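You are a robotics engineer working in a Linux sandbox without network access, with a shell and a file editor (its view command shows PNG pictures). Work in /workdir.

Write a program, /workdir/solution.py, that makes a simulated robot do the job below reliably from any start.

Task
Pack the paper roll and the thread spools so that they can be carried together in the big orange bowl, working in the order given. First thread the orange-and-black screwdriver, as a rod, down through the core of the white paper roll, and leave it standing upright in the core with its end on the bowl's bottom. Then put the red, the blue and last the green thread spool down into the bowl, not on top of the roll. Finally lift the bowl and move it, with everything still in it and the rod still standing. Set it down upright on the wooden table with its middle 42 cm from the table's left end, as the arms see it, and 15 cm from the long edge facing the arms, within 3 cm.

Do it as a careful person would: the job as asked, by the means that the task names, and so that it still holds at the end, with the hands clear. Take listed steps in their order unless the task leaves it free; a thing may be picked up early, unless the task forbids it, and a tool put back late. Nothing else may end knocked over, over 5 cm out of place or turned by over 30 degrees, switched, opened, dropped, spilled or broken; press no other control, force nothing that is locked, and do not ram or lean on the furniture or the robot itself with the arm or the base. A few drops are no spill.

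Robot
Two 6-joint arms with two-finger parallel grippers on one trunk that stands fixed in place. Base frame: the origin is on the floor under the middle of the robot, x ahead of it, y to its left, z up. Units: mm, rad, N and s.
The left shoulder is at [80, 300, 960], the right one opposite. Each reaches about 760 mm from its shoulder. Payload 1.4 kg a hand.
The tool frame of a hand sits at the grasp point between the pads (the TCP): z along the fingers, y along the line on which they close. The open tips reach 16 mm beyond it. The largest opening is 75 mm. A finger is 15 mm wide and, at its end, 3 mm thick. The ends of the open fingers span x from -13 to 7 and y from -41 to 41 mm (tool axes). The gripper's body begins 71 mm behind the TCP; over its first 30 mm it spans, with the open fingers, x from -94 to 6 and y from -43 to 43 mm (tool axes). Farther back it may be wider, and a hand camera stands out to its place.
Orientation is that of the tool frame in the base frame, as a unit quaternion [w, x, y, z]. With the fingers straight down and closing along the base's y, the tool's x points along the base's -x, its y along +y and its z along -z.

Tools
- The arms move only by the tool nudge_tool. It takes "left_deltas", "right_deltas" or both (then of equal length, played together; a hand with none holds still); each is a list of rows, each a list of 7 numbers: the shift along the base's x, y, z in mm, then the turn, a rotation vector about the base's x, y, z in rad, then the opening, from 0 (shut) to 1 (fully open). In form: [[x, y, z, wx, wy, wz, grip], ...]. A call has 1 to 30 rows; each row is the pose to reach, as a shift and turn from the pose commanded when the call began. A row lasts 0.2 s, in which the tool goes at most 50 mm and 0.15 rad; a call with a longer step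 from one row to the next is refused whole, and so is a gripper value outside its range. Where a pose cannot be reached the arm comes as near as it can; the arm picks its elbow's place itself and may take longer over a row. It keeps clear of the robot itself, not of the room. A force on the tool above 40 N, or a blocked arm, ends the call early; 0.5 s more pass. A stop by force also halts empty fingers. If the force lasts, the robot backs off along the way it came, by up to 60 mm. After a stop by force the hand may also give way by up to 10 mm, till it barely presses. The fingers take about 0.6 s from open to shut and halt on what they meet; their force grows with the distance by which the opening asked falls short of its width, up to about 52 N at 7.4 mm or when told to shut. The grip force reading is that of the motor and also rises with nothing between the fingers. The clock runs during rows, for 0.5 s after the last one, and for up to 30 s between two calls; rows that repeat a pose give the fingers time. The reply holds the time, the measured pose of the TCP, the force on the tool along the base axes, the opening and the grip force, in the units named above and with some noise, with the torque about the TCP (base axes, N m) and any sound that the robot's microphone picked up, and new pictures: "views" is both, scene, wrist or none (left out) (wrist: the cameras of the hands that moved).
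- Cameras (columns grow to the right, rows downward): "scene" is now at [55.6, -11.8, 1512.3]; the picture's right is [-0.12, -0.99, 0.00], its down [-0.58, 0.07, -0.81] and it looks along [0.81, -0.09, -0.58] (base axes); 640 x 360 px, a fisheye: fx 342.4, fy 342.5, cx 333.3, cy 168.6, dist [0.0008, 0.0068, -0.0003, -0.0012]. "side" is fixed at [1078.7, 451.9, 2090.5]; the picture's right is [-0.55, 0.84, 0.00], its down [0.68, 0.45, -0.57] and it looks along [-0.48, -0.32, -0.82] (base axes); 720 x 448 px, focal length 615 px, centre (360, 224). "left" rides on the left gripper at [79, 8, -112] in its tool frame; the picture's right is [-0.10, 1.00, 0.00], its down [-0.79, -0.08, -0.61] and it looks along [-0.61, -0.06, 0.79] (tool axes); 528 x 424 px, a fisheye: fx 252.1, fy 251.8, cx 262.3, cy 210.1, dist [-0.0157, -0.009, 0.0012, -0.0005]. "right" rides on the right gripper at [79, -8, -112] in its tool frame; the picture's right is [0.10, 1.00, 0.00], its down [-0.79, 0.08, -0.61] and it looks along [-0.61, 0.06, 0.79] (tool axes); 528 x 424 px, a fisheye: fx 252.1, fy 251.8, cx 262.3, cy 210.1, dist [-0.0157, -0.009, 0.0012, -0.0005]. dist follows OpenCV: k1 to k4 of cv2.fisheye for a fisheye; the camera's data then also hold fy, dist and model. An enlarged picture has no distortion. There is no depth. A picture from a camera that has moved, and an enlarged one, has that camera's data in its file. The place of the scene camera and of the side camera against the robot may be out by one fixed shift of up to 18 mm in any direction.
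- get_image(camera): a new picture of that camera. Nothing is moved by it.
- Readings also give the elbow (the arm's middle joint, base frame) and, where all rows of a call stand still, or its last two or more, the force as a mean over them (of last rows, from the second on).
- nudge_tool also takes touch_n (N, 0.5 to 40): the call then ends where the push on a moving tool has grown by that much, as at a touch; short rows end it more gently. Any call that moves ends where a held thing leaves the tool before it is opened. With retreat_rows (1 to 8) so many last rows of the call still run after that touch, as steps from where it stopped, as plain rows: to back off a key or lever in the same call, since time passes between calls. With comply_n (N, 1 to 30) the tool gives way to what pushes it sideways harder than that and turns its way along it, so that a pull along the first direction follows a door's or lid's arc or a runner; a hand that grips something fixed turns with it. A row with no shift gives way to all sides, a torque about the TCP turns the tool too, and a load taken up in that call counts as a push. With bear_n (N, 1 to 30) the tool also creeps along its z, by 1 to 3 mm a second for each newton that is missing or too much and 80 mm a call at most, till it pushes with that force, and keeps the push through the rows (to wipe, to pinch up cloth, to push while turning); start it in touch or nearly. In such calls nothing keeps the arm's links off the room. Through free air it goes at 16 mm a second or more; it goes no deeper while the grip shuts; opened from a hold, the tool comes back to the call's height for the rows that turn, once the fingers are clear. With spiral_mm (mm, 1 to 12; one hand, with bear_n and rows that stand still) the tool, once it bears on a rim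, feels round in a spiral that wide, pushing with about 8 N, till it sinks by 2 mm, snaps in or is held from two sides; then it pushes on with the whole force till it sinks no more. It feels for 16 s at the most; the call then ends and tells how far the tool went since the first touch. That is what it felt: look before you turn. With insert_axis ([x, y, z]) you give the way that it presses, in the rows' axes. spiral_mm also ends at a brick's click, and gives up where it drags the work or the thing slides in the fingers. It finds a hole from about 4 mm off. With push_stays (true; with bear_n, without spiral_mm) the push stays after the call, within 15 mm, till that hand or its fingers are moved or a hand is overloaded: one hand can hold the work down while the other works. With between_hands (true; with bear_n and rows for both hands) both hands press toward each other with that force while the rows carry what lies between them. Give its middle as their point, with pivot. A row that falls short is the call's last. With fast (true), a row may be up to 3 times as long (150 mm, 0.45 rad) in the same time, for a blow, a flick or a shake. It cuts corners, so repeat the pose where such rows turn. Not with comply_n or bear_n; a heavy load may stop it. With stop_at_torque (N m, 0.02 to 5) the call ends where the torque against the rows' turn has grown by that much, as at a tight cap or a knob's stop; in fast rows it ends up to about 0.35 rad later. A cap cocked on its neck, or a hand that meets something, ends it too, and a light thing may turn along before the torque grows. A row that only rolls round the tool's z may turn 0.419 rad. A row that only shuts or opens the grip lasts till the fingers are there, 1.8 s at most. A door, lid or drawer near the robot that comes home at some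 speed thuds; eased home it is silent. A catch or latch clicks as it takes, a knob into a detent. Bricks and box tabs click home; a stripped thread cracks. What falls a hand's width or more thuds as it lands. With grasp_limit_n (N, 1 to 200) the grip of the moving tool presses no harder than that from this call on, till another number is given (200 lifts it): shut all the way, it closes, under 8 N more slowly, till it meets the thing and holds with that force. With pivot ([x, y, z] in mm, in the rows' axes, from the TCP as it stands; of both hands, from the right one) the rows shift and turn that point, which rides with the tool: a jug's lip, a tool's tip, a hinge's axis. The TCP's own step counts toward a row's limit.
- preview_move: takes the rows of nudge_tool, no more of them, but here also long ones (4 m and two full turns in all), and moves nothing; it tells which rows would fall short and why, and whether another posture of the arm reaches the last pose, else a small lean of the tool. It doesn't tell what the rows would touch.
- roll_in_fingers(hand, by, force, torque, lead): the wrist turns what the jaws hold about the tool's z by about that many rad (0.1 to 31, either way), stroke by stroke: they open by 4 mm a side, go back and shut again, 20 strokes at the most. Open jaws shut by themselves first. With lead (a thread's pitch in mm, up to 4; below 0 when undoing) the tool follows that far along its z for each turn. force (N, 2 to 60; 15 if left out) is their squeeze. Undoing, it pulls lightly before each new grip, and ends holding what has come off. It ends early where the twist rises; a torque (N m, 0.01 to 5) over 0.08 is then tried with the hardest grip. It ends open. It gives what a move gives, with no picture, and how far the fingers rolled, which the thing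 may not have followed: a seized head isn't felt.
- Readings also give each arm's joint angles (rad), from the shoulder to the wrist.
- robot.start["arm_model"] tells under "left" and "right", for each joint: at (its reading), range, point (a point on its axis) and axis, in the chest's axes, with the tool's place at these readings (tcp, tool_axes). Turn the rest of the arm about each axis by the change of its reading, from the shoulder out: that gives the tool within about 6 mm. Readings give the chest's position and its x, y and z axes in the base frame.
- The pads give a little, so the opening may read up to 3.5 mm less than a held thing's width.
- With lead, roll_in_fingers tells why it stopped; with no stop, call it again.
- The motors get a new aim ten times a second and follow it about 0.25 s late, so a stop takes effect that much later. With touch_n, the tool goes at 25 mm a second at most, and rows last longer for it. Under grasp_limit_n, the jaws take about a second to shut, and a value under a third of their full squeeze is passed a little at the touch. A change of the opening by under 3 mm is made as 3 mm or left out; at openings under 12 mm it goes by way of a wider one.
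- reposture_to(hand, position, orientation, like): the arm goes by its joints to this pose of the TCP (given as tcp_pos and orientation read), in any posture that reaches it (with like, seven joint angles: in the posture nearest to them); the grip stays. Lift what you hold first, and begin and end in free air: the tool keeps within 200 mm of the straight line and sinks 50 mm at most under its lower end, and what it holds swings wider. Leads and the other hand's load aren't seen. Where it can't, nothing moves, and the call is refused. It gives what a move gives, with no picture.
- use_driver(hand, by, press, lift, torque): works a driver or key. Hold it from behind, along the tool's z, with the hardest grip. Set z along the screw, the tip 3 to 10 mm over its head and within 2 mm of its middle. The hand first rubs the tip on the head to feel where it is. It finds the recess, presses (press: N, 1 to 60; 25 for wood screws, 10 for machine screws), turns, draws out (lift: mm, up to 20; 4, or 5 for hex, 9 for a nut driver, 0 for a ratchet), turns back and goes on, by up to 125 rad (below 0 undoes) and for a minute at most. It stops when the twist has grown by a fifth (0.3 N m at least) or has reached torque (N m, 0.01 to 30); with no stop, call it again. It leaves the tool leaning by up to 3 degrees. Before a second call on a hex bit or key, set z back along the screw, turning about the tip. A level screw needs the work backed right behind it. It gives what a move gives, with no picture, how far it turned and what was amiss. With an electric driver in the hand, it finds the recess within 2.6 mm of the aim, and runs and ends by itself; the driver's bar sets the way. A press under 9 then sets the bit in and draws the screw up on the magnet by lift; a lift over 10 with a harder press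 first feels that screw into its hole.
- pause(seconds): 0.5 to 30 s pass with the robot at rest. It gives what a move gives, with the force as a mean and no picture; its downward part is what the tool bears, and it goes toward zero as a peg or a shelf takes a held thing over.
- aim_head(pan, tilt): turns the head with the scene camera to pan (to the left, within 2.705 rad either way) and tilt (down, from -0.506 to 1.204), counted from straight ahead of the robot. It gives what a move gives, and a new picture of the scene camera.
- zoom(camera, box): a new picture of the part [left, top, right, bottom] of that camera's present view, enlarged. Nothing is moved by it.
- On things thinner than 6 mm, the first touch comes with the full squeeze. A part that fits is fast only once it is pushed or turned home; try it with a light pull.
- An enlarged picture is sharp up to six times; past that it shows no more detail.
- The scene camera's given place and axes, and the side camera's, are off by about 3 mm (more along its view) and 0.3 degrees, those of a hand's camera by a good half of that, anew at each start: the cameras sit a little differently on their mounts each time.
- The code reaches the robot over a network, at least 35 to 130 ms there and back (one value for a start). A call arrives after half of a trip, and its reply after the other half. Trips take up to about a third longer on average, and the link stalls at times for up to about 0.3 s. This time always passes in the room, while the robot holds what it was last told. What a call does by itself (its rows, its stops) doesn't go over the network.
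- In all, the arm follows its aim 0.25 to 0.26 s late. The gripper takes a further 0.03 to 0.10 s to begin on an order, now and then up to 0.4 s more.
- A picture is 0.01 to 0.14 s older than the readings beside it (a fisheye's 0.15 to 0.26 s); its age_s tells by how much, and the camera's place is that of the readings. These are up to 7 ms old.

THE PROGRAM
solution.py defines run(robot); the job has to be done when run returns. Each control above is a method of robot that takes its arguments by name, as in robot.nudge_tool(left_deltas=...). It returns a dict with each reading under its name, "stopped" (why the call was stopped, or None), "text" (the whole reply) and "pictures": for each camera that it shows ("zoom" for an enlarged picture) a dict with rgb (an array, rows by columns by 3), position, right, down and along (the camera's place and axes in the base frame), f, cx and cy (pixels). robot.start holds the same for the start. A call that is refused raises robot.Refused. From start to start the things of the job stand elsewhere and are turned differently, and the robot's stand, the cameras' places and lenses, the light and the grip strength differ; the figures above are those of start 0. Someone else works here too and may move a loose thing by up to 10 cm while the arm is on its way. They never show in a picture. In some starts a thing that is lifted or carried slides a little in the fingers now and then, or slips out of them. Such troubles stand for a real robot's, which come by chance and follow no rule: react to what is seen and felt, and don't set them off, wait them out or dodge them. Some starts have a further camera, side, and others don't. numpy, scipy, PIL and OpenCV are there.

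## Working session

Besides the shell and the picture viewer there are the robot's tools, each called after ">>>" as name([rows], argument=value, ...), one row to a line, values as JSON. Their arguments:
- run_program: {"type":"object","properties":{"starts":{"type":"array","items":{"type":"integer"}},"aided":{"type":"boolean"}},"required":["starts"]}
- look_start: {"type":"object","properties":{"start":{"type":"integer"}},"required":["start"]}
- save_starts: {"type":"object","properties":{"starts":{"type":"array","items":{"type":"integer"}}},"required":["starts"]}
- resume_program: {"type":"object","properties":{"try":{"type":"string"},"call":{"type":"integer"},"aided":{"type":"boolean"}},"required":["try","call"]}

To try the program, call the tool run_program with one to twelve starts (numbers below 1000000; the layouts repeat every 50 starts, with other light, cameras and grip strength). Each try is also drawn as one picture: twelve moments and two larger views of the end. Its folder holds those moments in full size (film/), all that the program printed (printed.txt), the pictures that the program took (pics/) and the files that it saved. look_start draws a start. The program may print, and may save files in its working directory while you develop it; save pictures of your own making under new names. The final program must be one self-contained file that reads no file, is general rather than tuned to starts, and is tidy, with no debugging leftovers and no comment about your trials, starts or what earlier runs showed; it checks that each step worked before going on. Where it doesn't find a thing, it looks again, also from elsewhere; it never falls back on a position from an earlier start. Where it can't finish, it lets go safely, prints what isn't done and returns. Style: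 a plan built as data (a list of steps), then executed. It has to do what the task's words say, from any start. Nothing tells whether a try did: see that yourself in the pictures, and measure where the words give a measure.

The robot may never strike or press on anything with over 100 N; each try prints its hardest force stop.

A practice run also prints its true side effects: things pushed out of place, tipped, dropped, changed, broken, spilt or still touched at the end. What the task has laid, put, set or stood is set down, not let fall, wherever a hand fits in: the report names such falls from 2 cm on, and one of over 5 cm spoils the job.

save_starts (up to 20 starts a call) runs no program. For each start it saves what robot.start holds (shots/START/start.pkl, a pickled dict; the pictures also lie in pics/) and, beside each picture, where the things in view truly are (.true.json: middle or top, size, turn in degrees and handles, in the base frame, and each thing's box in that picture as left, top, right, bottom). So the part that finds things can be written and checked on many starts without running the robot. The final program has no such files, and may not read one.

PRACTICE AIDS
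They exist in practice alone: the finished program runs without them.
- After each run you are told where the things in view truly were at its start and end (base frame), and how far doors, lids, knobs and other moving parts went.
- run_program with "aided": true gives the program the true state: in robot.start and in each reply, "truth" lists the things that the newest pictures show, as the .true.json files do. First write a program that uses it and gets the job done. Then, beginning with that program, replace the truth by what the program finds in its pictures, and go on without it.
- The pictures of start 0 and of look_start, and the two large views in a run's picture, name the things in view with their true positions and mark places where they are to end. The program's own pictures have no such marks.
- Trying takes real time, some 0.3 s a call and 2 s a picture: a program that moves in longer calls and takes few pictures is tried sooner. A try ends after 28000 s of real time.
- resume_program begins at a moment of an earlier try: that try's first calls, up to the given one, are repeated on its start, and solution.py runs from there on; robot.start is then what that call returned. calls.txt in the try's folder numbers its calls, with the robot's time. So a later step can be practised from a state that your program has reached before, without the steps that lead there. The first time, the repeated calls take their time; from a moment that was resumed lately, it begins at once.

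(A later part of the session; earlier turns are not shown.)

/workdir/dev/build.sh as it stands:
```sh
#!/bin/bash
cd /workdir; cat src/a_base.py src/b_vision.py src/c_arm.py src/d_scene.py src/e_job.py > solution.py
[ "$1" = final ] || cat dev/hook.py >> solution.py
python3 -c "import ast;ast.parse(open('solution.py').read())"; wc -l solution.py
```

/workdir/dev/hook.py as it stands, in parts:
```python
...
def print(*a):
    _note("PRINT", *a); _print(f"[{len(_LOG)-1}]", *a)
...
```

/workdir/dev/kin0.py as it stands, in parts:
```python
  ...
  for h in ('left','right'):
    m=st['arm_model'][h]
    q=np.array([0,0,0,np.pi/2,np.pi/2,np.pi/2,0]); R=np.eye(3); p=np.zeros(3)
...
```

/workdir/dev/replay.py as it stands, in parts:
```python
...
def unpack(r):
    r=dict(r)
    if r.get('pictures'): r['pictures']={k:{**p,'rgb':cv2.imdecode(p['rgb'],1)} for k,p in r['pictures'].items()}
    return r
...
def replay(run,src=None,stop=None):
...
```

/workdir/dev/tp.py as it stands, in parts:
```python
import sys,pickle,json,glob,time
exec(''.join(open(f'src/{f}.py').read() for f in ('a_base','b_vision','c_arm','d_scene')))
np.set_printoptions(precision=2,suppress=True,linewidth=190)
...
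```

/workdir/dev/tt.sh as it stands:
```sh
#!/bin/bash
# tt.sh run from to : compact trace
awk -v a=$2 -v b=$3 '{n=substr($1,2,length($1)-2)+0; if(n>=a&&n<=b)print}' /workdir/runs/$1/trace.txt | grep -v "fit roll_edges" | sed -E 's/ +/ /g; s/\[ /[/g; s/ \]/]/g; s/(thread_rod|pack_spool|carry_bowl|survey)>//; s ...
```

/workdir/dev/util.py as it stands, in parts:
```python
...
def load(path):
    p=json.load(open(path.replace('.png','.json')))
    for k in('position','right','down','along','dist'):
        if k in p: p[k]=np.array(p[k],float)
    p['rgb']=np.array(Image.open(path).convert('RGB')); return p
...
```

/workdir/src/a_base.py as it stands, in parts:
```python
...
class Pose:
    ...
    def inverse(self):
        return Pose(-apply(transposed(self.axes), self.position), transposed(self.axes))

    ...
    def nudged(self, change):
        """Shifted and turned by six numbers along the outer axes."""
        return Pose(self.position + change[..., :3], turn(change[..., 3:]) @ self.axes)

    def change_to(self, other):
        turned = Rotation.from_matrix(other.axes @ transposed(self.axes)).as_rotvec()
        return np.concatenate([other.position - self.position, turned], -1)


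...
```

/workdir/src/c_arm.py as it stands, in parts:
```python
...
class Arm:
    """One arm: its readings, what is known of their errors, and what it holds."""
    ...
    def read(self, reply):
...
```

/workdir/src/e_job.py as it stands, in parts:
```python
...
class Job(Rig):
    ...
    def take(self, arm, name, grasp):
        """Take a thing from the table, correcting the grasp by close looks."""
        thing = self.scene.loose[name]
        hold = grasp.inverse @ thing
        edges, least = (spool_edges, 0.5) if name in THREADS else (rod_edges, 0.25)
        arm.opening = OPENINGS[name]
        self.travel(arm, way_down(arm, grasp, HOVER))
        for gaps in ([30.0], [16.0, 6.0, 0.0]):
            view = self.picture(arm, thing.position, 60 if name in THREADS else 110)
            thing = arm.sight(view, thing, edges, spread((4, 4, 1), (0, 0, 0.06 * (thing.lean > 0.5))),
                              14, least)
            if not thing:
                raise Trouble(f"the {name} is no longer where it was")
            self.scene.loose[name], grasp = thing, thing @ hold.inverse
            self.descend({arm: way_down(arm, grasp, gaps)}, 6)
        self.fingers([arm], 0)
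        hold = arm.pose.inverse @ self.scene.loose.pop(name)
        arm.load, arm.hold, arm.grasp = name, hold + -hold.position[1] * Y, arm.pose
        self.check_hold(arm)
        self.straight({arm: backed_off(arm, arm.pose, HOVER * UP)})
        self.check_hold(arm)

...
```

View /workdir/dev/m.png

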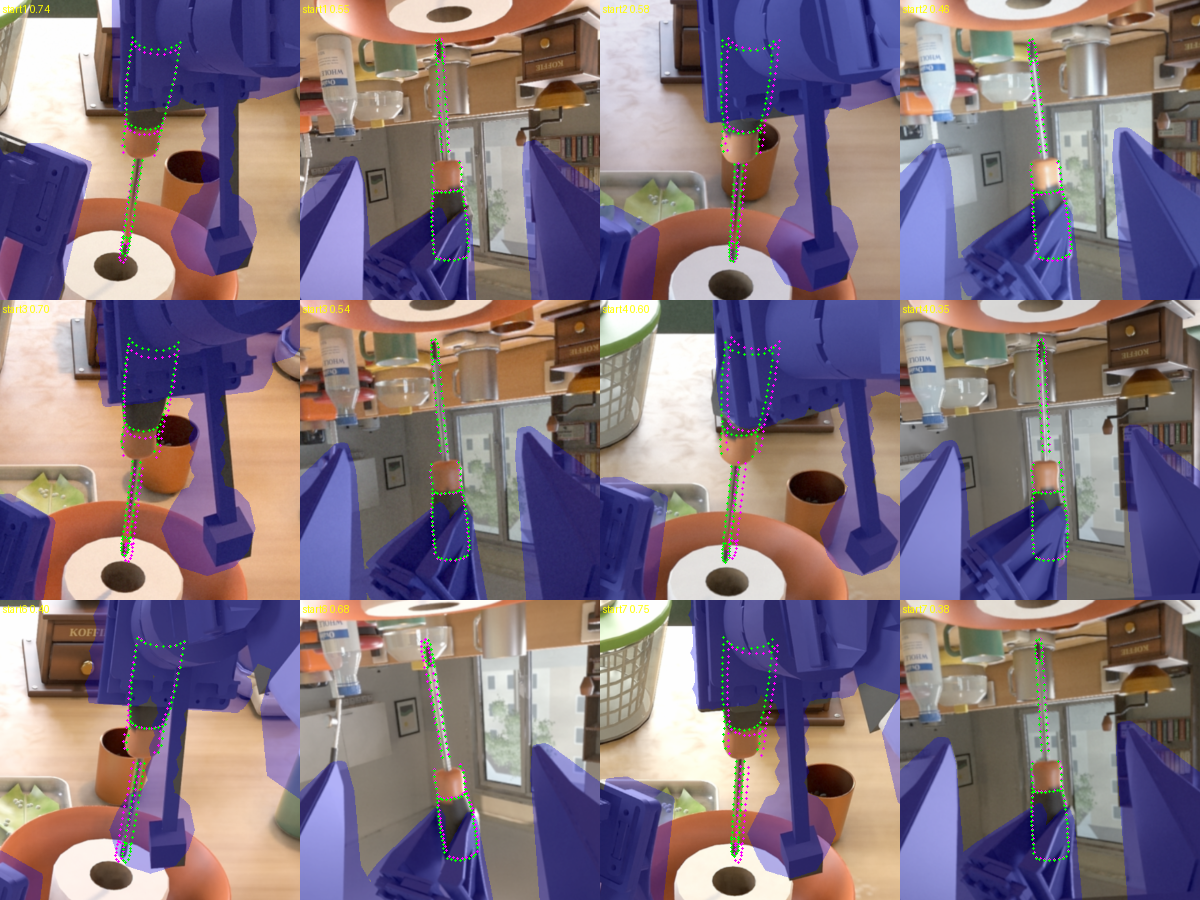

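```bash
cd /workdir; sed -i 's/(rod_edges, 0.25)/(rod_edges, 0.35)/' src/e_job.py; dev/build.sh
```

```text
1830 solution.py
```

>>> run_program(starts=[8,9,10,11,12,13])

```text
start 8: the program ran to its end; ended at 445 s after 229 calls; force stops 0; side effects: green thread spool was let fall 2 cm into its place; picture: runs/012_start8/film.png
truly, at the start (base frame, mm): cross screwdriver middle [541.0, -318.0, 915.0], turned -149.0 degrees; red thread spool middle [648.0, 426.0, 922.0], turned 44.0 degrees; plastic bowl middle [550.0, 2.0, 951.0], turned 90.0 degrees; blue thread spool middle [552.0, 158.0, 922.0], turned 35.0 degrees; green thread spool middle [572.0, 402.0, 922.0], turned 80.0 degrees; table edge top [535.0, -450.0, 900.0], turned 90.0 degrees; toilet roll middle [550.0, 2.0, 956.0], turned 90.0 degrees
truly, at the end (base frame, mm): cross screwdriver middle [561.0, 83.0, 1007.0], turned -157.0 degrees; mixbowl top [552.0, 80.0, 907.0], turned 84.0 degrees; red thread spool middle [497.0, 116.0, 953.0], turned 14.0 degrees; plastic bowl middle [552.0, 80.0, 951.0], turned 84.0 degrees; blue thread spool middle [487.0, 67.0, 952.0], turned 109.0 degrees; green thread spool middle [526.0, 139.0, 951.0], turned 47.0 degrees; table edge top [535.0, -450.0, 900.0], turned 90.0 degrees
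[57] stand the screwdriver in the roll's core: the screwdriver is no longer where it was
[193] carry the bowl to its place: the move was stopped: stopped in row 7 (left hand): the held thing left the tool; the commanded pose is now the measured one
[229] Done.

start 9: the program ran to its end; ended at 338 s after 176 calls; force stops 0; side effects: none; picture: runs/012_start9/film.png
truly, at the start (base frame, mm): cross screwdriver middle [528.0, -340.0, 915.0], turned 66.0 degrees; mixbowl top [550.0, -115.0, 907.0], turned 90.0 degrees; red thread spool middle [506.0, 118.0, 922.0], turned 51.0 degrees; plastic bowl middle [550.0, -115.0, 951.0], turned 90.0 degrees; blue thread spool middle [564.0, 64.0, 922.0], turned 58.0 degrees; green thread spool middle [444.0, 92.0, 922.0], turned -36.0 degrees; table edge top [535.0, -450.0, 900.0], turned 90.0 degrees; toilet roll middle [550.0, -115.0, 956.0], turned 90.0 degrees
truly, at the end (base frame, mm): cross screwdriver middle [564.0, 73.0, 1008.0], turned 177.0 degrees; mixbowl top [551.0, 74.0, 907.0], turned 92.0 degrees; red thread spool middle [499.0, 114.0, 950.0], turned 85.0 degrees; plastic bowl middle [551.0, 74.0, 951.0], turned 92.0 degrees; blue thread spool middle [532.0, 138.0, 954.0], turned 74.0 degrees; green thread spool middle [486.0, 85.0, 952.0], turned 36.0 degrees; table edge top [535.0, -450.0, 900.0], turned 90.0 degrees
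[176] Done.

start 10: the program ran to its end; ended at 404 s after 203 calls; force stops 0; side effects: none; picture: runs/012_start10/film.png
truly, at the start (base frame, mm): cross screwdriver middle [474.0, -349.0, 915.0], turned -125.0 degrees; mixbowl top [500.0, -81.0, 907.0], turned 90.0 degrees; red thread spool middle [491.0, 297.0, 922.0], turned 79.0 degrees; plastic bowl middle [500.0, -81.0, 951.0], turned 90.0 degrees; blue thread spool middle [442.0, 184.0, 922.0], turned 75.0 degrees; green thread spool middle [385.0, 296.0, 922.0], turned 66.0 degrees; table edge top [485.0, -450.0, 900.0], turned 90.0 degrees; lettuce leaf middle [700.0, 159.0, 915.0], turned 94.0 degrees; water jug middle [718.0, 330.0, 980.0], turned -95.0 degrees; whole milk bottle middle [690.0, -511.0, 994.0], turned -90.0 degrees; toilet roll middle [500.0, -81.0, 956.0], turned 90.0 degrees
truly, at the end (base frame, mm): cross screwdriver middle [505.0, 60.0, 1008.0], turned -179.0 degrees; mixbowl top [493.0, 67.0, 907.0], turned 87.0 degrees; red thread spool middle [443.0, 111.0, 950.0], turned 83.0 degrees; plastic bowl middle [493.0, 67.0, 951.0], turned 87.0 degrees; blue thread spool middle [428.0, 81.0, 952.0], turned 125.0 degrees; green thread spool middle [486.0, 134.0, 953.0], turned 31.0 degrees; table edge top [485.0, -450.0, 900.0], turned 90.0 degrees
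[203] Done.

start 11: the program ran to its end; ended at 342 s after 186 calls; force stops 0; side effects: blue thread spool was let fall 3 cm into its place; green thread spool was let fall 3 cm into its place; picture: runs/012_start11/film.png
truly, at the start (base frame, mm): cross screwdriver middle [464.0, -312.0, 915.0], turned 105.0 degrees; mixbowl top [550.0, -48.0, 907.0], turned 90.0 degrees; red thread spool middle [652.0, 377.0, 922.0], turned -121.0 degrees; plastic bowl middle [550.0, -48.0, 951.0], turned 90.0 degrees; blue thread spool middle [484.0, 131.0, 922.0], turned -43.0 degrees; green thread spool middle [533.0, 250.0, 922.0], turned -51.0 degrees; table edge top [535.0, -400.0, 900.0], turned 90.0 degrees; toilet roll middle [550.0, -48.0, 956.0], turned 90.0 degrees
truly, at the end (base frame, mm): cross screwdriver middle [568.0, 128.0, 1008.0], turned 167.0 degrees; mixbowl top [554.0, 127.0, 907.0], turned 90.0 degrees; red thread spool middle [499.0, 165.0, 952.0], turned -162.0 degrees; plastic bowl middle [554.0, 127.0, 951.0], turned 90.0 degrees; blue thread spool middle [482.0, 140.0, 953.0], turned 9.0 degrees; green thread spool middle [524.0, 185.0, 950.0], turned -71.0 degrees; table edge top [535.0, -400.0, 900.0], turned 90.0 degrees
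[186] Done.

start 12: the program ran to its end; ended at 394 s after 216 calls; force stops 0; side effects: red thread spool was let fall 3 cm into its place; picture: runs/012_start12/film.png
truly, at the start (base frame, mm): cross screwdriver middle [477.0, -384.0, 915.0], turned -132.0 degrees; mixbowl top [533.0, -150.0, 907.0], turned 90.0 degrees; red thread spool middle [658.0, 237.0, 922.0], turned -2.0 degrees; plastic bowl middle [533.0, -150.0, 951.0], turned 90.0 degrees; blue thread spool middle [470.0, 87.0, 922.0], turned 48.0 degrees; green thread spool middle [513.0, 206.0, 922.0], turned -37.0 degrees; table edge top [485.0, -550.0, 900.0], turned 90.0 degrees; whole milk bottle middle [723.0, -580.0, 994.0], turned -90.0 degrees; green mug middle [737.0, -448.0, 945.0], turned -110.0 degrees
truly, at the end (base frame, mm): cross screwdriver middle [521.0, -15.0, 1007.0], turned -171.0 degrees; mixbowl top [508.0, -19.0, 907.0], turned 88.0 degrees; red thread spool middle [458.0, 24.0, 951.0], turned -64.0 degrees; plastic bowl middle [508.0, -19.0, 951.0], turned 88.0 degrees; blue thread spool middle [484.0, 43.0, 952.0], turned 65.0 degrees; green thread spool middle [444.0, -3.0, 951.0], turned 2.0 degrees; table edge top [485.0, -550.0, 900.0], turned 90.0 degrees
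truly, parts that move: spinner lid turns from 0 (shut) to 100 (open) degrees: -0 at the start, -0 to -0 on the way, -0 at the end; spinner basket turns from 0 (shut) to 360 (open) degrees: 0 at the start, 0 to 0 on the way, 0 at the end; spinner crank turns from 0 (shut) to 360 (open) degrees: -0 at the start, -0 to -0 on the way, -0 at the end
[138] put the blue spool into the bowl: something is in the way
[216] Done.

start 13: the program ran to its end; ended at 458 s after 235 calls; force stops 0; side effects: blue thread spool was let fall 3 cm into its place; picture: runs/012_start13/film.png
truly, at the start (base frame, mm): cross screwdriver middle [588.0, -395.0, 915.0], turned 78.0 degrees; mixbowl top [550.0, -97.0, 907.0], turned 90.0 degrees; red thread spool middle [616.0, 120.0, 922.0], turned 180.0 degrees; plastic bowl middle [550.0, -97.0, 951.0], turned 90.0 degrees; blue thread spool middle [549.0, 234.0, 922.0], turned -129.0 degrees; green thread spool middle [530.0, 158.0, 922.0], turned 178.0 degrees; table edge top [535.0, -450.0, 900.0], turned 90.0 degrees; toilet roll middle [550.0, -97.0, 956.0], turned 90.0 degrees
truly, at the end (base frame, mm): cross screwdriver middle [561.0, 88.0, 1007.0], turned 180.0 degrees; mixbowl top [549.0, 80.0, 907.0], turned 90.0 degrees; red thread spool middle [487.0, 106.0, 953.0], turned 139.0 degrees; plastic bowl middle [549.0, 80.0, 951.0], turned 90.0 degrees; blue thread spool middle [517.0, 138.0, 951.0], turned -131.0 degrees; green thread spool middle [476.0, 66.0, 954.0], turned -129.0 degrees; table edge top [535.0, -450.0, 900.0], turned 90.0 degrees
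[45] stand the screwdriver in the roll's core: the right arm fell short of its aim
[56] stand the screwdriver in the roll's core: the hand can't reach the core as it holds the screwdriver
[71] stand the screwdriver in the roll's core: the right arm fell short of its aim
[99] put the red spool into the bowl: the red is no longer where it was
[154] put the blue spool into the bowl: something is in the way
[235] Done.
```

```bash
cd /workdir; dev/tt.sh 012_start8 180 204 220 | grep -v "fit handle"; echo; dev/tt.sh 012_start13 33 73 200 | grep -v "fit edges\|zoom scene"
```

```text
[180] attempt>look_around>park>travel l:30 p[287.3 521.7 1059.3] F[3.9 1.9 4.] w36.5 
[181] attempt>look_around>park>travel l:7 p[246.9 534.7 1056.1] F[2.4 2. 2.4] w36.5 
[182] attempt>look_around>find_bowl>bowl_near zoom scene 
[182] fit edges 0.71 moved [-0.7 0.7 0.] at [554.2 9. 905.1]
[182] fit edges 0.71 moved [-0. 0. 0.] at [554.2 9. 905.1]
[183] attempt>look_around>rod_stands zoom scene 
[184] attempt>take_bowl>travel l:25 p[552.4 120.1 1039.1] F[-7.8 5.1 -4.3] w36.5 
[185] attempt>take_bowl>travel r:26 p[549.7 -105. 1039.5] F[-6.8 -2. -2.5] w35.8 
[186] attempt>take_bowl>sight_bowl get_image left 
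[186] fit edges 0.79 moved [-1.9 -1. -1.1] at [554.1 9. 905.1]
[187] attempt>take_bowl>sight_bowl get_image right 
[187] fit edges 0.80 moved [-4.2 -1.5 1.] at [553.9 8.8 905.2]
[188] attempt>take_bowl>descend l:5 p[551.3 115.2 1018.] F[-7.3 2.1 -2.5] w36.5 r:5 p[552.3 -104.1 1023.] F[4.2 1.3 1.4] w35.8 miss [-1.5 -0. 0.9] [2.3 0.2 -3.4] 
[189] attempt>take_bowl>descend l:4 p[553.1 113. 999.5] F[3.7 -2.2 2.1] w36.5 r:4 p[550.5 -101.9 1008.2] F[6.1 1.9 2.3] w35.8 miss [0.5 0.2 0.2] [0.5 -0.1 -0.3] 
[190] attempt>take_bowl>descend l:4 p[551.4 111. 978.9] F[5.7 -1.6 1.8] w36.5 r:4 p[550.6 -99.5 994.8] F[9.8 3.5 3.8] w35.8 miss [-0.9 -0. -6.7] [0.6 0.3 0.2] 
[191] attempt>take_bowl>descend l:3 p[551.7 110.7 978.] F[2.8 -0.6 -0.4] w36.5 r:3 p[549.6 -99. 986.4] F[4.7 0.6 1.6] w35.8 miss [-0.7 0.8 0.6] [-0.4 -0.3 -0.3] 
[192] attempt>take_bowl>fingers l:2 p[553.4 109.5 978.3] F[5.1 0.9 1.6] w7.7 r:2 p[549.6 -97. 987.6] F[3.9 -1.6 -0.2] w7.0 
[193] attempt>lift_bowl>move_bowl l:8 p[553.2 110.1 1014.7] F[-1.2 1. -1.1] w0.0 r:8 p[539. -103.7 1004.3] F[-0.2 0.1 0.1] w6.4 miss [-0.6 0.6 2.3] [-10.7 -6.8 -16.9] stopped in row 7 (left hand): the held thing left the
[193] PRINT carry the bowl to its place: the move was stopped: stopped in row 7 (left hand): the held thing left the tool; the commanded pose is now the measured one
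[194] attempt>recover>put_bowl_down>descend l:7 p[549. 107.5 1004.3] F[4.8 -0.8 4.2] w0.0 r:7 p[539.7 -106.1 999.5] F[-2.1 -0.5 -1.5] w6.4 miss [0.9 1. 6.3] [-4.3 -6.1 -7.9] 
[195] attempt>recover>put_bowl_down>descend l:6 p[551.3 107.2 1004.] F[0.8 0.5 4.3] w0.0 r:6 p[540.6 -103.8 998.3] F[3. 1. 0.7] w6.4 miss [3.1 0.8 15.4] [-3.3 -3.8 -0.1] 
[196] attempt>recover>put_bowl_down>descend l:8 p[554.9 105.8 1003.6] F[-2.9 1.6 9.2] w0.0 r:8 p[543.1 -104.2 995.8] F[0.9 -1.3 1.7] w6.4 miss [6.6 -0.5 21.4] [-0.8 -4.1 3.3] 
[197] attempt>recover>put_bowl_down>descend l:7 p[555.1 105.8 1004.9] F[-4.2 2.3 2.] w0.0 r:7 p[543.2 -104. 996.] F[-0.6 -1.8 0.6] w6.4 miss [0.3 -0. -16.3] [0.1 0.2 -1.1] 
[198] attempt>recover>put_bowl_down>release>fingers l:2 p[548.5 105.7 993.4] F[0.5 1.3 1.8] w35.8 r:2 p[547.5 -96.3 1001.2] F[-3.6 -2.4 -1.8] w36.5 
[199] attempt>recover>put_bowl_down>release l:9 p[544.8 113.6 1035.2] F[-1.4 0.3 -1.9] w35.8 r:9 p[551.4 -102.1 1063.6] F[-6.2 -1.4 -3.2] w36.5 miss [-4.3 -2. -17.3] [3.8 5.6 3.3] 
[200] attempt>look_around>park>travel l:25 p[247. 535.7 1064.3] F[2.8 1. 1.9] w35.8 
[201] attempt>look_around>park>travel r:26 p[250.3 -536.5 1058.4] F[2. -2. 2.8] w36.5 
[202] attempt>look_around>find_bowl>bowl_near zoom scene 
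[202] fit edges 0.68 moved [-4.7 -4.4 -0.] at [549.6 -1.1 905.1]
[202] fit edges 0.68 moved [-0. 0. 0.] at [549.6 -1. 905.1]
[203] attempt>look_around>rod_stands zoom scene 
[204] attempt>take_bowl>travel l:26 p[547.7 107.9 1035.] F[-6.2 3. -3.8] w35.8 

[33] fit rod_edges 0.60 moved [-3.2 8.6 -0.1] at [566.9 -449.4 918.8]
[34] attempt>take_rod>take>travel r:30 p[553. -445.5 979.9] F[-2.9 1. 0.9] w56.2 
[35] attempt>take_rod>take>travel r:1 p[553. -445.7 979.9] F[-4.7 1.1 -1.5] w56.2 
[36] attempt>take_rod>take zoom right 
[36] fit rod_edges 0.57 moved [7.5 -1.1 -1.9] at [570. -449.9 918.7]
[37] attempt>take_rod>take>descend r:7 p[566.3 -450.8 945.3] F[-4.3 1.3 -0.9] w56.2 miss [-1.8 -1.1 -0.] 
[38] attempt>take_rod>take zoom right 
[38] fit rod_edges 0.62 moved [1.2 4.2 -0.4] at [570.5 -447.5 918.6]
[39] attempt>take_rod>take>descend r:4 p[572.6 -447.4 933.1] F[-3.2 0.2 0.3] w56.2 miss [1. -1.2 1.7] 
[40] attempt>take_rod>take>descend r:3 p[573.8 -447. 921.7] F[-1.9 0.1 -1.] w56.2 miss [0.4 -0.4 0.] 
[41] attempt>take_rod>take>descend r:2 p[575.6 -446.4 919.3] F[0.8 0.6 2.9] w56.2 miss [1.1 0.5 3.6] 
[42] attempt>take_rod>take>fingers r:2 p[575.5 -446.4 919.1] F[-3.8 0.1 0.2] w31.3 
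[43] attempt>take_rod>take r:6 p[576.5 -446.6 961.6] F[2.9 -1.6 -1.9] w31.3 miss [0.2 -0. -16.9] 
[44] attempt>take_rod>lay_down>travel r:30 p[498.1 -429.1 1015.3] F[-4.7 2.8 -4.4] w31.3 ['right hand out of reach, approached as far as the arm can: row 27 (row 27: joint 4 at its end (1 is at the sh
[45] attempt>take_rod>lay_down>travel r:11 p[492.3 -429. 1007.4] F[3.8 -0.8 0.9] w31.3 ['right hand out of reach, approached as far as the arm can: row 4 (row 4: joint 4 at its end (1 is at the should
[45] PRINT stand the screwdriver in the roll's core: the right arm fell short of its aim
[46] attempt>stand_aside>travel r:30 p[576.9 -446.3 1057.5] F[4.5 -1.8 -0.1] w31.3 
[47] attempt>stand_aside>travel r:1 p[576.9 -446.2 1057.3] F[-0.2 0.2 -0.7] w31.3 
[50] attempt>insert_rod>lay_down>travel r:5 p[576.6 -448. 984.7] F[0.6 0.5 0.6] w31.3 
[51] attempt>insert_rod>lay_down>descend r:8 p[576.4 -446.2 944.] F[-3.3 0.8 -0.5] w31.3 miss [0.4 0.3 0.4] 
[52] attempt>insert_rod>lay_down>descend r:4 p[576. -446.7 931.9] F[-3.7 0.5 -1.8] w31.3 miss [0.2 -0.3 3.1] 
[53] attempt>insert_rod>lay_down>descend r:3 p[576.5 -445.8 921.2] F[5.4 -0.7 1.1] w31.3 miss [0.9 0.7 -0.7] 
[54] attempt>insert_rod>lay_down>descend r:2 p[575.2 -446.9 919.3] F[3.3 0. 2.8] w31.3 miss [-0.3 -0.5 1.2] 
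[55] attempt>insert_rod>lay_down>release>fingers r:2 p[580.5 -447.9 920.] F[3.3 -1.8 2.] w56.2 
[56] attempt>insert_rod>lay_down>release r:9 p[561.6 -443. 966.8] F[0.3 0.5 -2.1] w56.2 miss [-4. 1.7 -11.1] 
[56] PRINT stand the screwdriver in the roll's core: the hand can't reach the core as it holds the screwdriver
[57] attempt>take_rod>look_around>park>travel r:30 p[248.3 -536.2 1068.5] F[3.2 -1.2 2.1] w56.2 
[60] fit rod_edges 0.57 moved [3.2 3.7 -0.1] at [567.3 -448.3 918.8]
[61] attempt>take_rod>take>travel r:16 p[555.3 -436.3 983.6] F[-1. 0.5 0.6] w56.2 
[62] attempt>take_rod>take zoom right 
[62] fit rod_edges 0.61 moved [3.9 -1. 0.] at [569.3 -448.8 918.8]
[63] attempt>take_rod>take>descend r:7 p[570.7 -439.7 953.3] F[-9. 3.7 -2.1] w56.2 miss [0.4 0.6 -0.3] 
[64] attempt>take_rod>take zoom right 
[64] fit rod_edges 0.89 moved [0.5 -0.8 -0.7] at [569.7 -449.3 918.7]
[65] attempt>take_rod>take>descend r:4 p[575.3 -441.4 938.4] F[-4.6 1.5 0.6] w56.2 miss [0.6 0.4 -1.] 
[66] attempt>take_rod>take>descend r:3 p[577.3 -442.1 931.6] F[-2.6 1. -0.6] w56.2 miss [-0.2 0.2 1.8] 
[67] attempt>take_rod>take>descend r:3 p[578.8 -443.3 926.1] F[-10.3 6.2 -1.9] w56.2 miss [-0.4 -0.6 2.] 
[68] attempt>take_rod>take>fingers r:2 p[578.9 -442.9 926.1] F[1.5 -1.1 2.2] w32.0 
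[69] attempt>take_rod>take r:6 p[578.1 -443.7 970.1] F[1. 0.5 -1.7] w32.0 miss [-1.2 -0.6 -15.8] 
[70] attempt>take_rod>lay_down>travel r:30 p[486.3 -377. 1107.8] F[-4. 0.1 -6.2] w32.0 
[71] attempt>take_rod>lay_down>travel r:24 p[496.7 -393.3 1041.9] F[-1.1 0.2 -0.6] w32.0 ['right hand out of reach, approached as far as the arm can: row 14 (row 14: joint 4 at its end (1 is at the sh
[71] PRINT stand the screwdriver in the roll's core: the right arm fell short of its aim
[72] attempt>stand_aside>travel r:30 p[570.4 -392.7 1104.5] F[-9. 3.1 -4.7] w32.0 
[73] attempt>stand_aside>travel r:15 p[580.3 -446.3 1066.] F[-3.3 1.7 -2.7] w32.0 
```

```bash
cd /workdir; dev/tt.sh 012_start11 78 162 200 | grep  "put_in_gap\|fit spool\|caps\|fingers\|PRINT"; 
```

```text
[78] attempt>put_in_gap>descend l:4 p[489.4 -16.7 1020.9] F[-0.3 0. 1.9] w28.9 miss [-0.7 0. 6.4] 
[79] attempt>put_in_gap>descend l:4 p[492.7 -17.9 1005.4] F[-0.4 0.1 2.1] w28.9 miss [-0.2 0.8 0.1] 
[80] attempt>put_in_gap>fingers l:2 p[492.9 -18.4 1004.1] F[-2.9 1.9 -0.2] w37.1 
[81] attempt>put_in_gap l:8 p[485.3 -14.6 1037.4] F[-0.4 0. -2.8] w37.1 miss [-0.2 -1.1 -8.9] 
[82] attempt>put_in_gap l:6 p[485.2 -10.1 1103.6] F[-5.5 3.7 -3.] w37.1 miss [1.6 1.9 6.6] 
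[85] fit caps_edges 0.92 moved [2.9 3.3 -1.2] at [495.8 -7. 950.3]
[92] fit spool_edges 0.79 moved [-1.8 1.3 -1.4] at [484.6 136.5 921.4]
[94] fit spool_edges 0.83 moved [-0.4 1.4 -1.] at [484.5 137.4 921.2]
[98] attempt>take>fingers l:2 p[487.4 129.8 952.7] F[-0.5 -0.1 0.6] w28.9 
[100] attempt>put_in_gap>travel l:9 p[519.5 22.1 1088.8] F[-6.4 3. -4.2] w28.9 
[101] attempt>put_in_gap>sight_bowl get_image left 
[102] attempt>put_in_gap zoom left 
[102] fit spool_edges 0.82 moved [1.1 -1. -4.5] at [525.4 26. 1046.8]
[103] attempt>put_in_gap>travel l:3 p[509.5 23. 1086.5] F[5.8 -2.9 3.5] w28.9 
[104] attempt>put_in_gap>sight_bowl get_image left 
[105] attempt>put_in_gap zoom left 
[105] fit spool_edges 0.79 moved [1. -0.5 3.8] at [517.4 17.9 1043.3]
[106] attempt>put_in_gap>travel l:19 p[450.8 -49. 1099.8] F[-1.8 5.1 -2.4] w28.9 
[107] attempt>put_in_gap>sight_bowl get_image left 
[108] attempt>put_in_gap zoom left 
[108] fit spool_edges 0.60 moved [-1.7 -1. -0.5] at [480. -33.5 1053.8]
[109] attempt>put_in_gap>travel l:5 p[442.9 -48. 1087.5] F[5.4 -6.1 3.3] w28.9 
[110] attempt>put_in_gap>descend l:3 p[441.5 -48.2 1075.5] F[4. -4. 2.3] w28.9 miss [-0.1 -0.6 0.8] 
[111] attempt>put_in_gap>descend l:4 p[442.1 -47.8 1059.] F[2.7 -4.1 0.6] w28.9 miss [0.1 0.3 0.8] 
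[112] attempt>put_in_gap>descend l:4 p[444.5 -49.2 1046.5] F[2.2 -3.7 2.2] w28.9 miss [1.2 -0.7 1.3] 
[113] attempt>put_in_gap>descend l:3 p[446. -49.2 1041.5] F[-0.1 -0.4 1.4] w28.9 miss [-0.4 -0.3 6.1] 
[114] attempt>put_in_gap>descend l:3 p[448.3 -49.2 1032.4] F[0.5 -1.8 3.1] w28.9 miss [-0.3 0.2 3.7] 
[115] attempt>put_in_gap>fingers l:2 p[447.3 -48.8 1028.3] F[-1.3 0.4 1.6] w37.1 
[116] attempt>put_in_gap l:6 p[442.5 -47.1 1048.3] F[0.9 -0.2 -2.9] w37.1 miss [0.1 1.4 -9.7] 
[117] attempt>put_in_gap l:5 p[440.1 -47.3 1102.1] F[-1.1 2.5 -0.1] w37.1 miss [-0.9 -0.5 7.6] 
[120] fit caps_edges 0.88 moved [-1.6 -2.4 -2.2] at [498.2 -3. 949.3]
[120] fit caps_edges 0.75 moved [-6.9 -0.1 -5.1] at [478. -32.6 946.4]
[126] fit spool_edges 0.77 moved [-2.7 2.5 -1.9] at [533.5 256.4 921.3]
[128] fit spool_edges 0.83 moved [-1.3 2.2 -1.1] at [532.7 257.9 921.1]
[132] attempt>take>fingers l:2 p[533.5 254.2 950.6] F[0.4 -0.2 0.2] w28.9 
[134] attempt>put_in_gap>travel l:12 p[529. 27.9 1085.4] F[-3.5 2.2 -1.6] w28.9 
[135] attempt>put_in_gap>sight_bowl get_image left 
[136] attempt>put_in_gap zoom left 
[136] fit spool_edges 0.57 moved [1.2 -1.2 -4.3] at [534.2 31.4 1045.2]
[137] attempt>put_in_gap>travel l:3 p[517.8 26.3 1080.] F[7.5 -3.4 4.7] w28.9 
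[138] attempt>put_in_gap>sight_bowl get_image left 
[139] attempt>put_in_gap zoom left 
[139] fit spool_edges 0.70 moved [0. -0.7 3.7] at [522.4 20.3 1040.]
[140] attempt>put_in_gap>travel l:3 p[511.4 33.7 1089.5] F[5.4 -2.5 2.1] w28.9 
[141] attempt>put_in_gap>sight_bowl get_image left 
[142] attempt>put_in_gap zoom left 
[142] fit spool_edges 0.76 moved [-0.1 -0.6 -0.] at [519.4 30.3 1048.]
[143] attempt>put_in_gap>descend l:4 p[509.9 29.3 1070.2] F[6. -1.9 2.7] w28.9 miss [0.7 -0.4 -0.] 
[144] attempt>put_in_gap>descend l:4 p[508.4 29.5 1053.3] F[0.5 0.1 -0.6] w28.9 miss [-1.3 0.1 0.6] 
[145] attempt>put_in_gap>descend l:4 p[510.9 29.7 1039.7] F[6.1 -2. 2.5] w28.9 miss [0.8 0.4 0.8] 
[146] attempt>put_in_gap>descend l:3 p[510.8 26.3 1030.3] F[-0.2 0.3 -0.5] w28.9 miss [0.1 -2. 1.8] 
[147] attempt>put_in_gap>descend l:3 p[510.9 26.4 1028.8] F[0.7 0.4 2.] w28.9 miss [-0.7 -0. 7.3] 
[148] attempt>put_in_gap>fingers l:2 p[510.9 26.5 1027.9] F[0.5 0.6 2.5] w36.7 
[149] attempt>put_in_gap l:5 p[508.4 31.8 1049.] F[-5.2 1.5 -3.5] w36.7 miss [-1.5 2.4 -3.7] 
[150] attempt>put_in_gap l:5 p[507.6 29.6 1092.3] F[-6. 2.3 -3.8] w36.7 miss [-0.9 -0.4 1.2] 
[153] fit caps_edges 1.00 moved [-2.2 3.1 -1.4] at [515.4 17.8 950.1]
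[153] fit caps_edges 0.79 moved [3.2 2.9 -1.5] at [495.9 -7.3 950.]
[153] fit caps_edges 0.82 moved [-2.5 -3.9 1.3] at [497. -4.4 952.8]
[153] fit caps_edges 0.67 moved [-8.7 -2.2 -0.6] at [475.9 -34.6 950.9]
[153] fit caps_edges 0.16 moved [-2.6 3.4 -3.1] at [496.9 -84.5 934.4]
[153] fit caps_edges 0.40 moved [-0.2 -0.9 0.7] at [492.5 -79. 938.2]
```

```bash
cd /workdir; cat > /tmp/r.py <<'EOF'
import sys; sys.path.insert(0,'dev'); from replay import *
L=pickle.load(open('runs/012_start13/log.pkl','rb'))
for i in (43,44,45,69,70,71):
    r=L[i][2]; print(i,r['right_joint angles'],[l for l in r['text'].split('\n') if 'reach' in l])
st=L[0][2]
for j in st['arm_model']['right']['joints'] if 'joints' in st['arm_model']['right'] else st['arm_model']['right']: print(j)
G,L=replay('runs/012_start13',stop=45); a=G['JOB'].arms[1]; np.set_printoptions(precision=2)
for i in (44,45):
    r=L[i-1][2]; a.read(r); P=a.read_pose.nudged(np.array(L[i][1]['right_deltas'])[:,:6]); print(G['inverse'](a.base,P)[::3])
print(np.degrees(a.error[:12]))
EOF
python3 /tmp/r.py; python3 dev/replay.py runs/012_start11 102 105 108 136 139 142
```

```text
43 [-0.201, 0.904, 0.0, 0.625, 1.326, 1.55, -1.52] []
44 [-0.361, 0.792, 0.0, 0.565, 1.529, 1.468, 0.4] ['right hand out of reach, approached as far as the arm can: row 27 (row 27: joint 4 at its end (1 is at the shoulder); short by 3.0 mm and 0.105 rad)']
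45 [-0.372, 0.78, 0.0, 0.621, 1.532, 1.492, 0.567] ['right hand out of reach, approached as far as the arm can: row 4 (row 4: joint 4 at its end (1 is at the shoulder); short by 1.0 mm and 0.052 rad)']
69 [-0.438, 0.897, 0.0, 0.681, 1.26, 1.276, 1.388] []
70 [-0.216, 0.517, 0.0, 0.661, 1.475, 1.346, -0.503] []
71 [-0.101, 0.611, 0.0, 0.789, 1.541, 1.604, -1.429] ['right hand out of reach, approached as far as the arm can: row 14 (row 14: joint 4 at its end (1 is at the shoulder); short by 6.0 mm and 0.07 rad)']
at
range
point
axis
slides
tcp
tool_axes
[[-0.21  0.9   0.62  1.33  0.03  1.49]
 [-0.22  0.88  0.62  1.33  0.05  1.38]
 [-0.24  0.86  0.62  1.32  0.07  1.24]
 [-0.26  0.82  0.61  1.32  0.09  1.06]
 [-0.28  0.78  0.61  1.31  0.13  0.83]
 [-0.31  0.74  0.6   1.31  0.17  0.56]
 [-0.34  0.7   0.62  1.32  0.19  0.26]
 [-0.36  0.71  0.66  1.36  0.16 -0.03]
 [-0.38  0.72  0.71  1.4   0.14 -0.3 ]
 [-0.39  0.73  0.75  1.44  0.12 -0.55]]
[[-0.36  0.8   0.56  1.55  0.09 -0.46]
 [-0.37  0.82  0.56  1.59  0.07 -0.62]
 [-0.38  0.84  0.56  1.62  0.06 -0.74]
 [-0.39  0.85  0.56  1.64  0.04 -0.85]]
[ 0.45 -0.68  0.11 -1.55 -1.59  2.66 -0.07 -0.12 -0.03  0.14 -0.09  0.02]
```

View /workdir/dev/m.png

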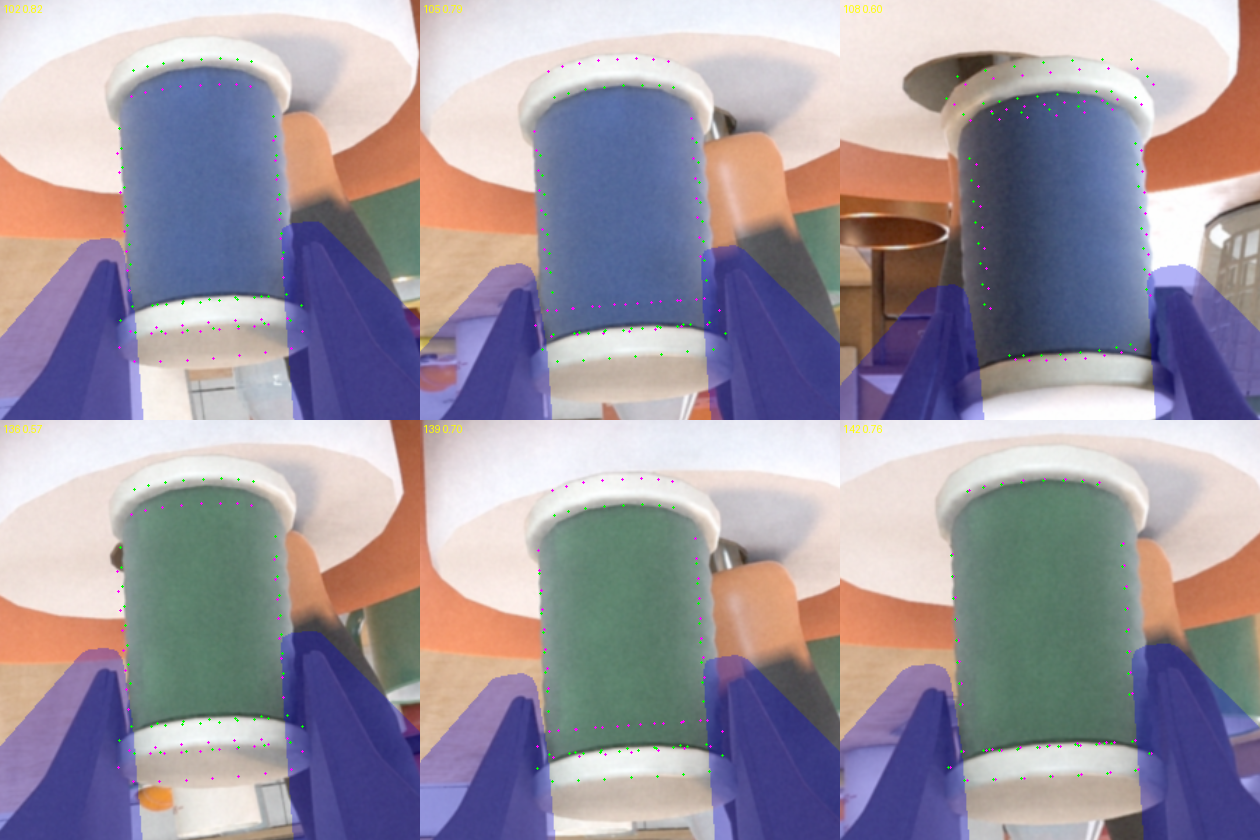

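```bash
cd /workdir; cat > /tmp/r.py <<'EOF'
import sys; sys.path.insert(0,'dev'); from replay import *
G={}; exec(''.join(open(f'src/{f}.py').read() for f in ('a_base','b_vision','c_arm')),G); globals().update(G)
np.set_printoptions(precision=2,suppress=True,linewidth=200)
L=pickle.load(open('runs/012_start13/log.pkl','rb'))
a=Arm('right',unpack(L[0][2])); C=a.read_pose
for i,(n,kw,r) in enumerate(L[:75]):
    if 'right_deltas' in kw:
        C=C.nudged(np.array(kw['right_deltas'][-1][:6])); a.read(r); d=a.read_pose.change_to(C)
        print(i,d[:3].round(1),np.degrees(d[3:]).round(1),'q',a.joints,'dq',np.degrees(inverse(a.base,C)-a.joints).round(1),'reach' in r['text'])
EOF
python3 /tmp/r.py
```

```text
3 [-0.3  0.2  2.9] [-0.1 -0.6 -0.2] q [ 0.   -0.1   1.73  1.32  0.    0.  ] dq [ 0.1 -0.5 -0.2  0.1 -0.2 -0.3] False
4 [ 1.3 -1.3  0.2] [-0.1 -0.3 -0.3] q [-0.9  -0.    1.5   1.3  -0.01 -0.  ] dq [-0.   0.1 -0.2 -0.3  0.  -0.3] False
21 [1.1 2.1 0.8] [-0.1  0.  -0.2] q [0.38 0.07 1.16 1.21 0.02 0.01] dq [ 0.4  0.6 -0.9  0.3 -0.4 -0.4] False
23 [ 1.6  0.3 -1.3] [0.4 0.2 0.3] q [0.18 0.34 1.02 1.29 0.48 1.41] dq [-0.2  0.5 -0.4  0.1  0.6  0.3] False
25 [-1.1 -0.5  0.8] [ 0.4 -0.6 -0.4] q [ 0.79 -0.09  1.61  0.88 -0.51  0.26] dq [ 0.2 -0.6  0.7 -0.6 -0.5 -0.4] False
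27 [ 1.1 -0.1  1.5] [ 0.2  0.2 -0.3] q [ 0.25 -0.01  1.35  1.15  0.1  -1.56] dq [-0.1  0.4 -0.8  0.5  0.1 -0.3] False
29 [-2.3 -0.  -3.1] [ 0.3  0.8 -0. ] q [-0.9   0.    1.49  1.31 -0.   -0.  ] dq [-0.1  0.2  0.4  0.2 -0.4  0.2] False
34 [ 1.3  0.7 -4. ] [-0.   0.2  0.2] q [-0.21  0.78  0.77  1.32  0.02  1.55] dq [ 0.1  0.4  0.2 -0.4 -0.1  0.1] False
35 [ 1.3  0.9 -4. ] [0.1 0.2 0.2] q [-0.21  0.78  0.77  1.32  0.02  1.55] dq [ 0.1  0.4  0.2 -0.3  0.1  0.1] False
37 [ 2.  -0.6 -4.1] [ 0.2  0.1 -0.3] q [-0.21  0.92  0.64  1.36  0.02  1.53] dq [-0.1  1.1 -1.2  0.3  0.1 -0.3] False
39 [ 1.7  3.3 -5.7] [ 0.4  0.5 -0. ] q [-0.21  1.01  0.52  1.41  0.02  1.52] dq [ 0.3  1.6 -2.   0.9  0.2 -0.4] False
40 [ 2.1  3.5 -2.1] [ 0.4 -0.2 -0.1] q [-0.2   1.01  0.56  1.38  0.02  1.52] dq [ 0.3  0.4 -0.4 -0.1  0.4 -0.4] False
41 [ 0.9  2.7 -5.6] [ 0.5  0.2 -0.1] q [-0.2   1.01  0.59  1.35  0.03  1.52] dq [ 0.2  0.2  0.7 -0.7  0.4 -0.4] False
42 [ 1.   2.7 -5.4] [ 0.6  0.5 -0. ] q [-0.2   0.99  0.62  1.33  0.03  1.52] dq [ 0.2  1.1 -1.1  0.5  0.4 -0.3] False
43 [ 1.6  1.5 13.7] [-0.7 -1.9 -0.2] q [-0.2   0.9   0.62  1.33  0.02  1.52] dq [ 0.3 -1.7  0.6 -0.8 -0.5 -0.4] False
44 [-8.5 -0.3 -6.9] [  5.    5.8 -18.4] q [-0.36  0.8   0.56  1.53  0.1  -0.4 ] dq [ -1.5   3.   -3.7   6.3  -0.9 -17.2] True
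45 [-15.7  -1.6 -20.5] [  7.8  12.  -35.6] q [-0.37  0.78  0.62  1.54  0.08 -0.57] dq [ -2.8   3.3  -0.2   8.9  -0.7 -32.9] True
46 [-12.5   0.2 -14.7] [  8.3 -13.  -34.8] q [-0.2   0.7   0.68  1.25  0.02  1.52] dq [  2.5  -9.1  21.3 -20.5 -12.3 -36.9] False
47 [-12.5   0.1 -14.5] [  8.3 -13.  -34.8] q [-0.2   0.7   0.68  1.25  0.02  1.52] dq [  2.5  -9.1  21.2 -20.4 -12.3 -36.8] False
50 [-13.1   1.  -24.8] [  2.3 -10.4 -36.6] q [-0.2   0.84  0.66  1.3   0.01  1.52] dq [  2.3  -7.5  20.7 -19.9 -11.7 -37.6] False
51 [-13.1   1.3 -27.3] [  0.2  -9.2 -37. ] q [-0.2   0.9   0.7   1.27  0.02  1.52] dq [  2.2  -6.   18.5 -18.9 -11.1 -37.7] False
52 [-13.9   0.1 -28.5] [ -1.2  -8.4 -36.7] q [-0.2   0.94  0.67  1.29  0.03  1.52] dq [  2.1  -6.1  19.1 -19.2 -11.2 -37.3] False
53 [-13.6   0.3 -23.8] [ -1.7  -9.5 -36.8] q [-0.2   0.94  0.71  1.26  0.02  1.53] dq [  2.2  -6.2  18.5 -19.2 -11.6 -37.4] False
54 [-14.8   0.1 -29.1] [ -2.3  -8.2 -37.3] q [-0.2   0.99  0.62  1.33  0.03  1.51] dq [  2.   -6.6  20.4 -19.8 -11.2 -37.8] False
55 [-20.1   1.1 -29.8] [ -1.5  -6.9 -37.2] q [-0.2   0.98  0.64  1.29  0.03  1.51] dq [  2.   -6.2  19.4 -17.8 -11.1 -37.7] False
56 [-15.7   0.6 -13.3] [ -0.9 -10.3 -36.9] q [-0.2   0.86  0.68  1.35  0.02  1.51] dq [  2.3  -8.6  20.1 -18.9 -11.7 -37.6] False
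57 [-18.9   1.1 -23.5] [  6.8   2.2 -37.8] q [-0.88  0.03  1.44  1.34 -0.03 -0.01] dq [ -3.9   3.3   1.2   5.2  -6.3 -33.5] False
61 [-13.1   3.2 -27.7] [ 21.7  14.  -28.1] q [-0.45  0.82  0.76  1.3   0.31 -1.36] dq [ -2.7  -0.4   9.7   2.3   9.  -29.1] False
63 [-13.9   1.4 -28.2] [ 20.6  14.5 -28.6] q [-0.44  0.91  0.72  1.27  0.3  -1.38] dq [ -2.6   0.3   8.1   3.1   8.2 -29.3] False
65 [-15.6   1.6 -29.3] [ 20.4  14.3 -29. ] q [-0.44  0.94  0.72  1.25  0.29 -1.39] dq [ -2.7  -0.1   9.1   2.5   8.3 -29.6] False
66 [-15.7   1.5 -29.3] [ 19.9  14.3 -29.2] q [-0.43  0.99  0.64  1.29  0.28 -1.4 ] dq [ -2.7  -0.3   9.7   2.2   8.6 -29.4] False
67 [-15.4   2.2 -32.3] [ 20.3  14.6 -28.8] q [-0.44  1.    0.65  1.28  0.29 -1.39] dq [ -2.7   0.4   9.2   2.3   8.9 -29. ] False
68 [-15.5   1.8 -32.3] [ 20.3  14.6 -28.8] q [-0.43  1.    0.65  1.28  0.29 -1.39] dq [ -2.8   0.5   9.1   2.3   8.9 -29. ] False
69 [-14.4   0.6  -9.3] [ 22.9  11.1 -27.4] q [-0.44  0.9   0.68  1.26  0.3  -1.39] dq [ -3.1  -2.6   9.9   2.2   9.9 -29.1] False
70 [-15.6   1.6 -16.5] [  6.7   7.2 -36. ] q [-0.22  0.52  0.66  1.48  0.23  0.5 ] dq [  0.9  -0.    2.8   1.5 -11.9 -35.6] False
71 [-13.1 -11.5 -83.7] [-14.9   3.1 -15.3] q [-0.1   0.61  0.8   1.54 -0.03  1.43] dq [  4.3  -0.2  24.  -18.3 -18.1 -17.3] True
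72 [-12.6 -10.6 -81.6] [19.9  9.1 -0.3] q [-0.29  0.6   0.69  1.14  0.16 -0.75] dq [-6.6  5.2 10.5 -1.2 16.4 -3.5] False
73 [-13.  -10.6 -81.2] [22.1 -2.5 -0.2] q [-0.46  0.72  0.71  1.18  0.35 -1.39] dq [ -6.6  -0.3  26.6 -20.   21.   -4.6] False
```

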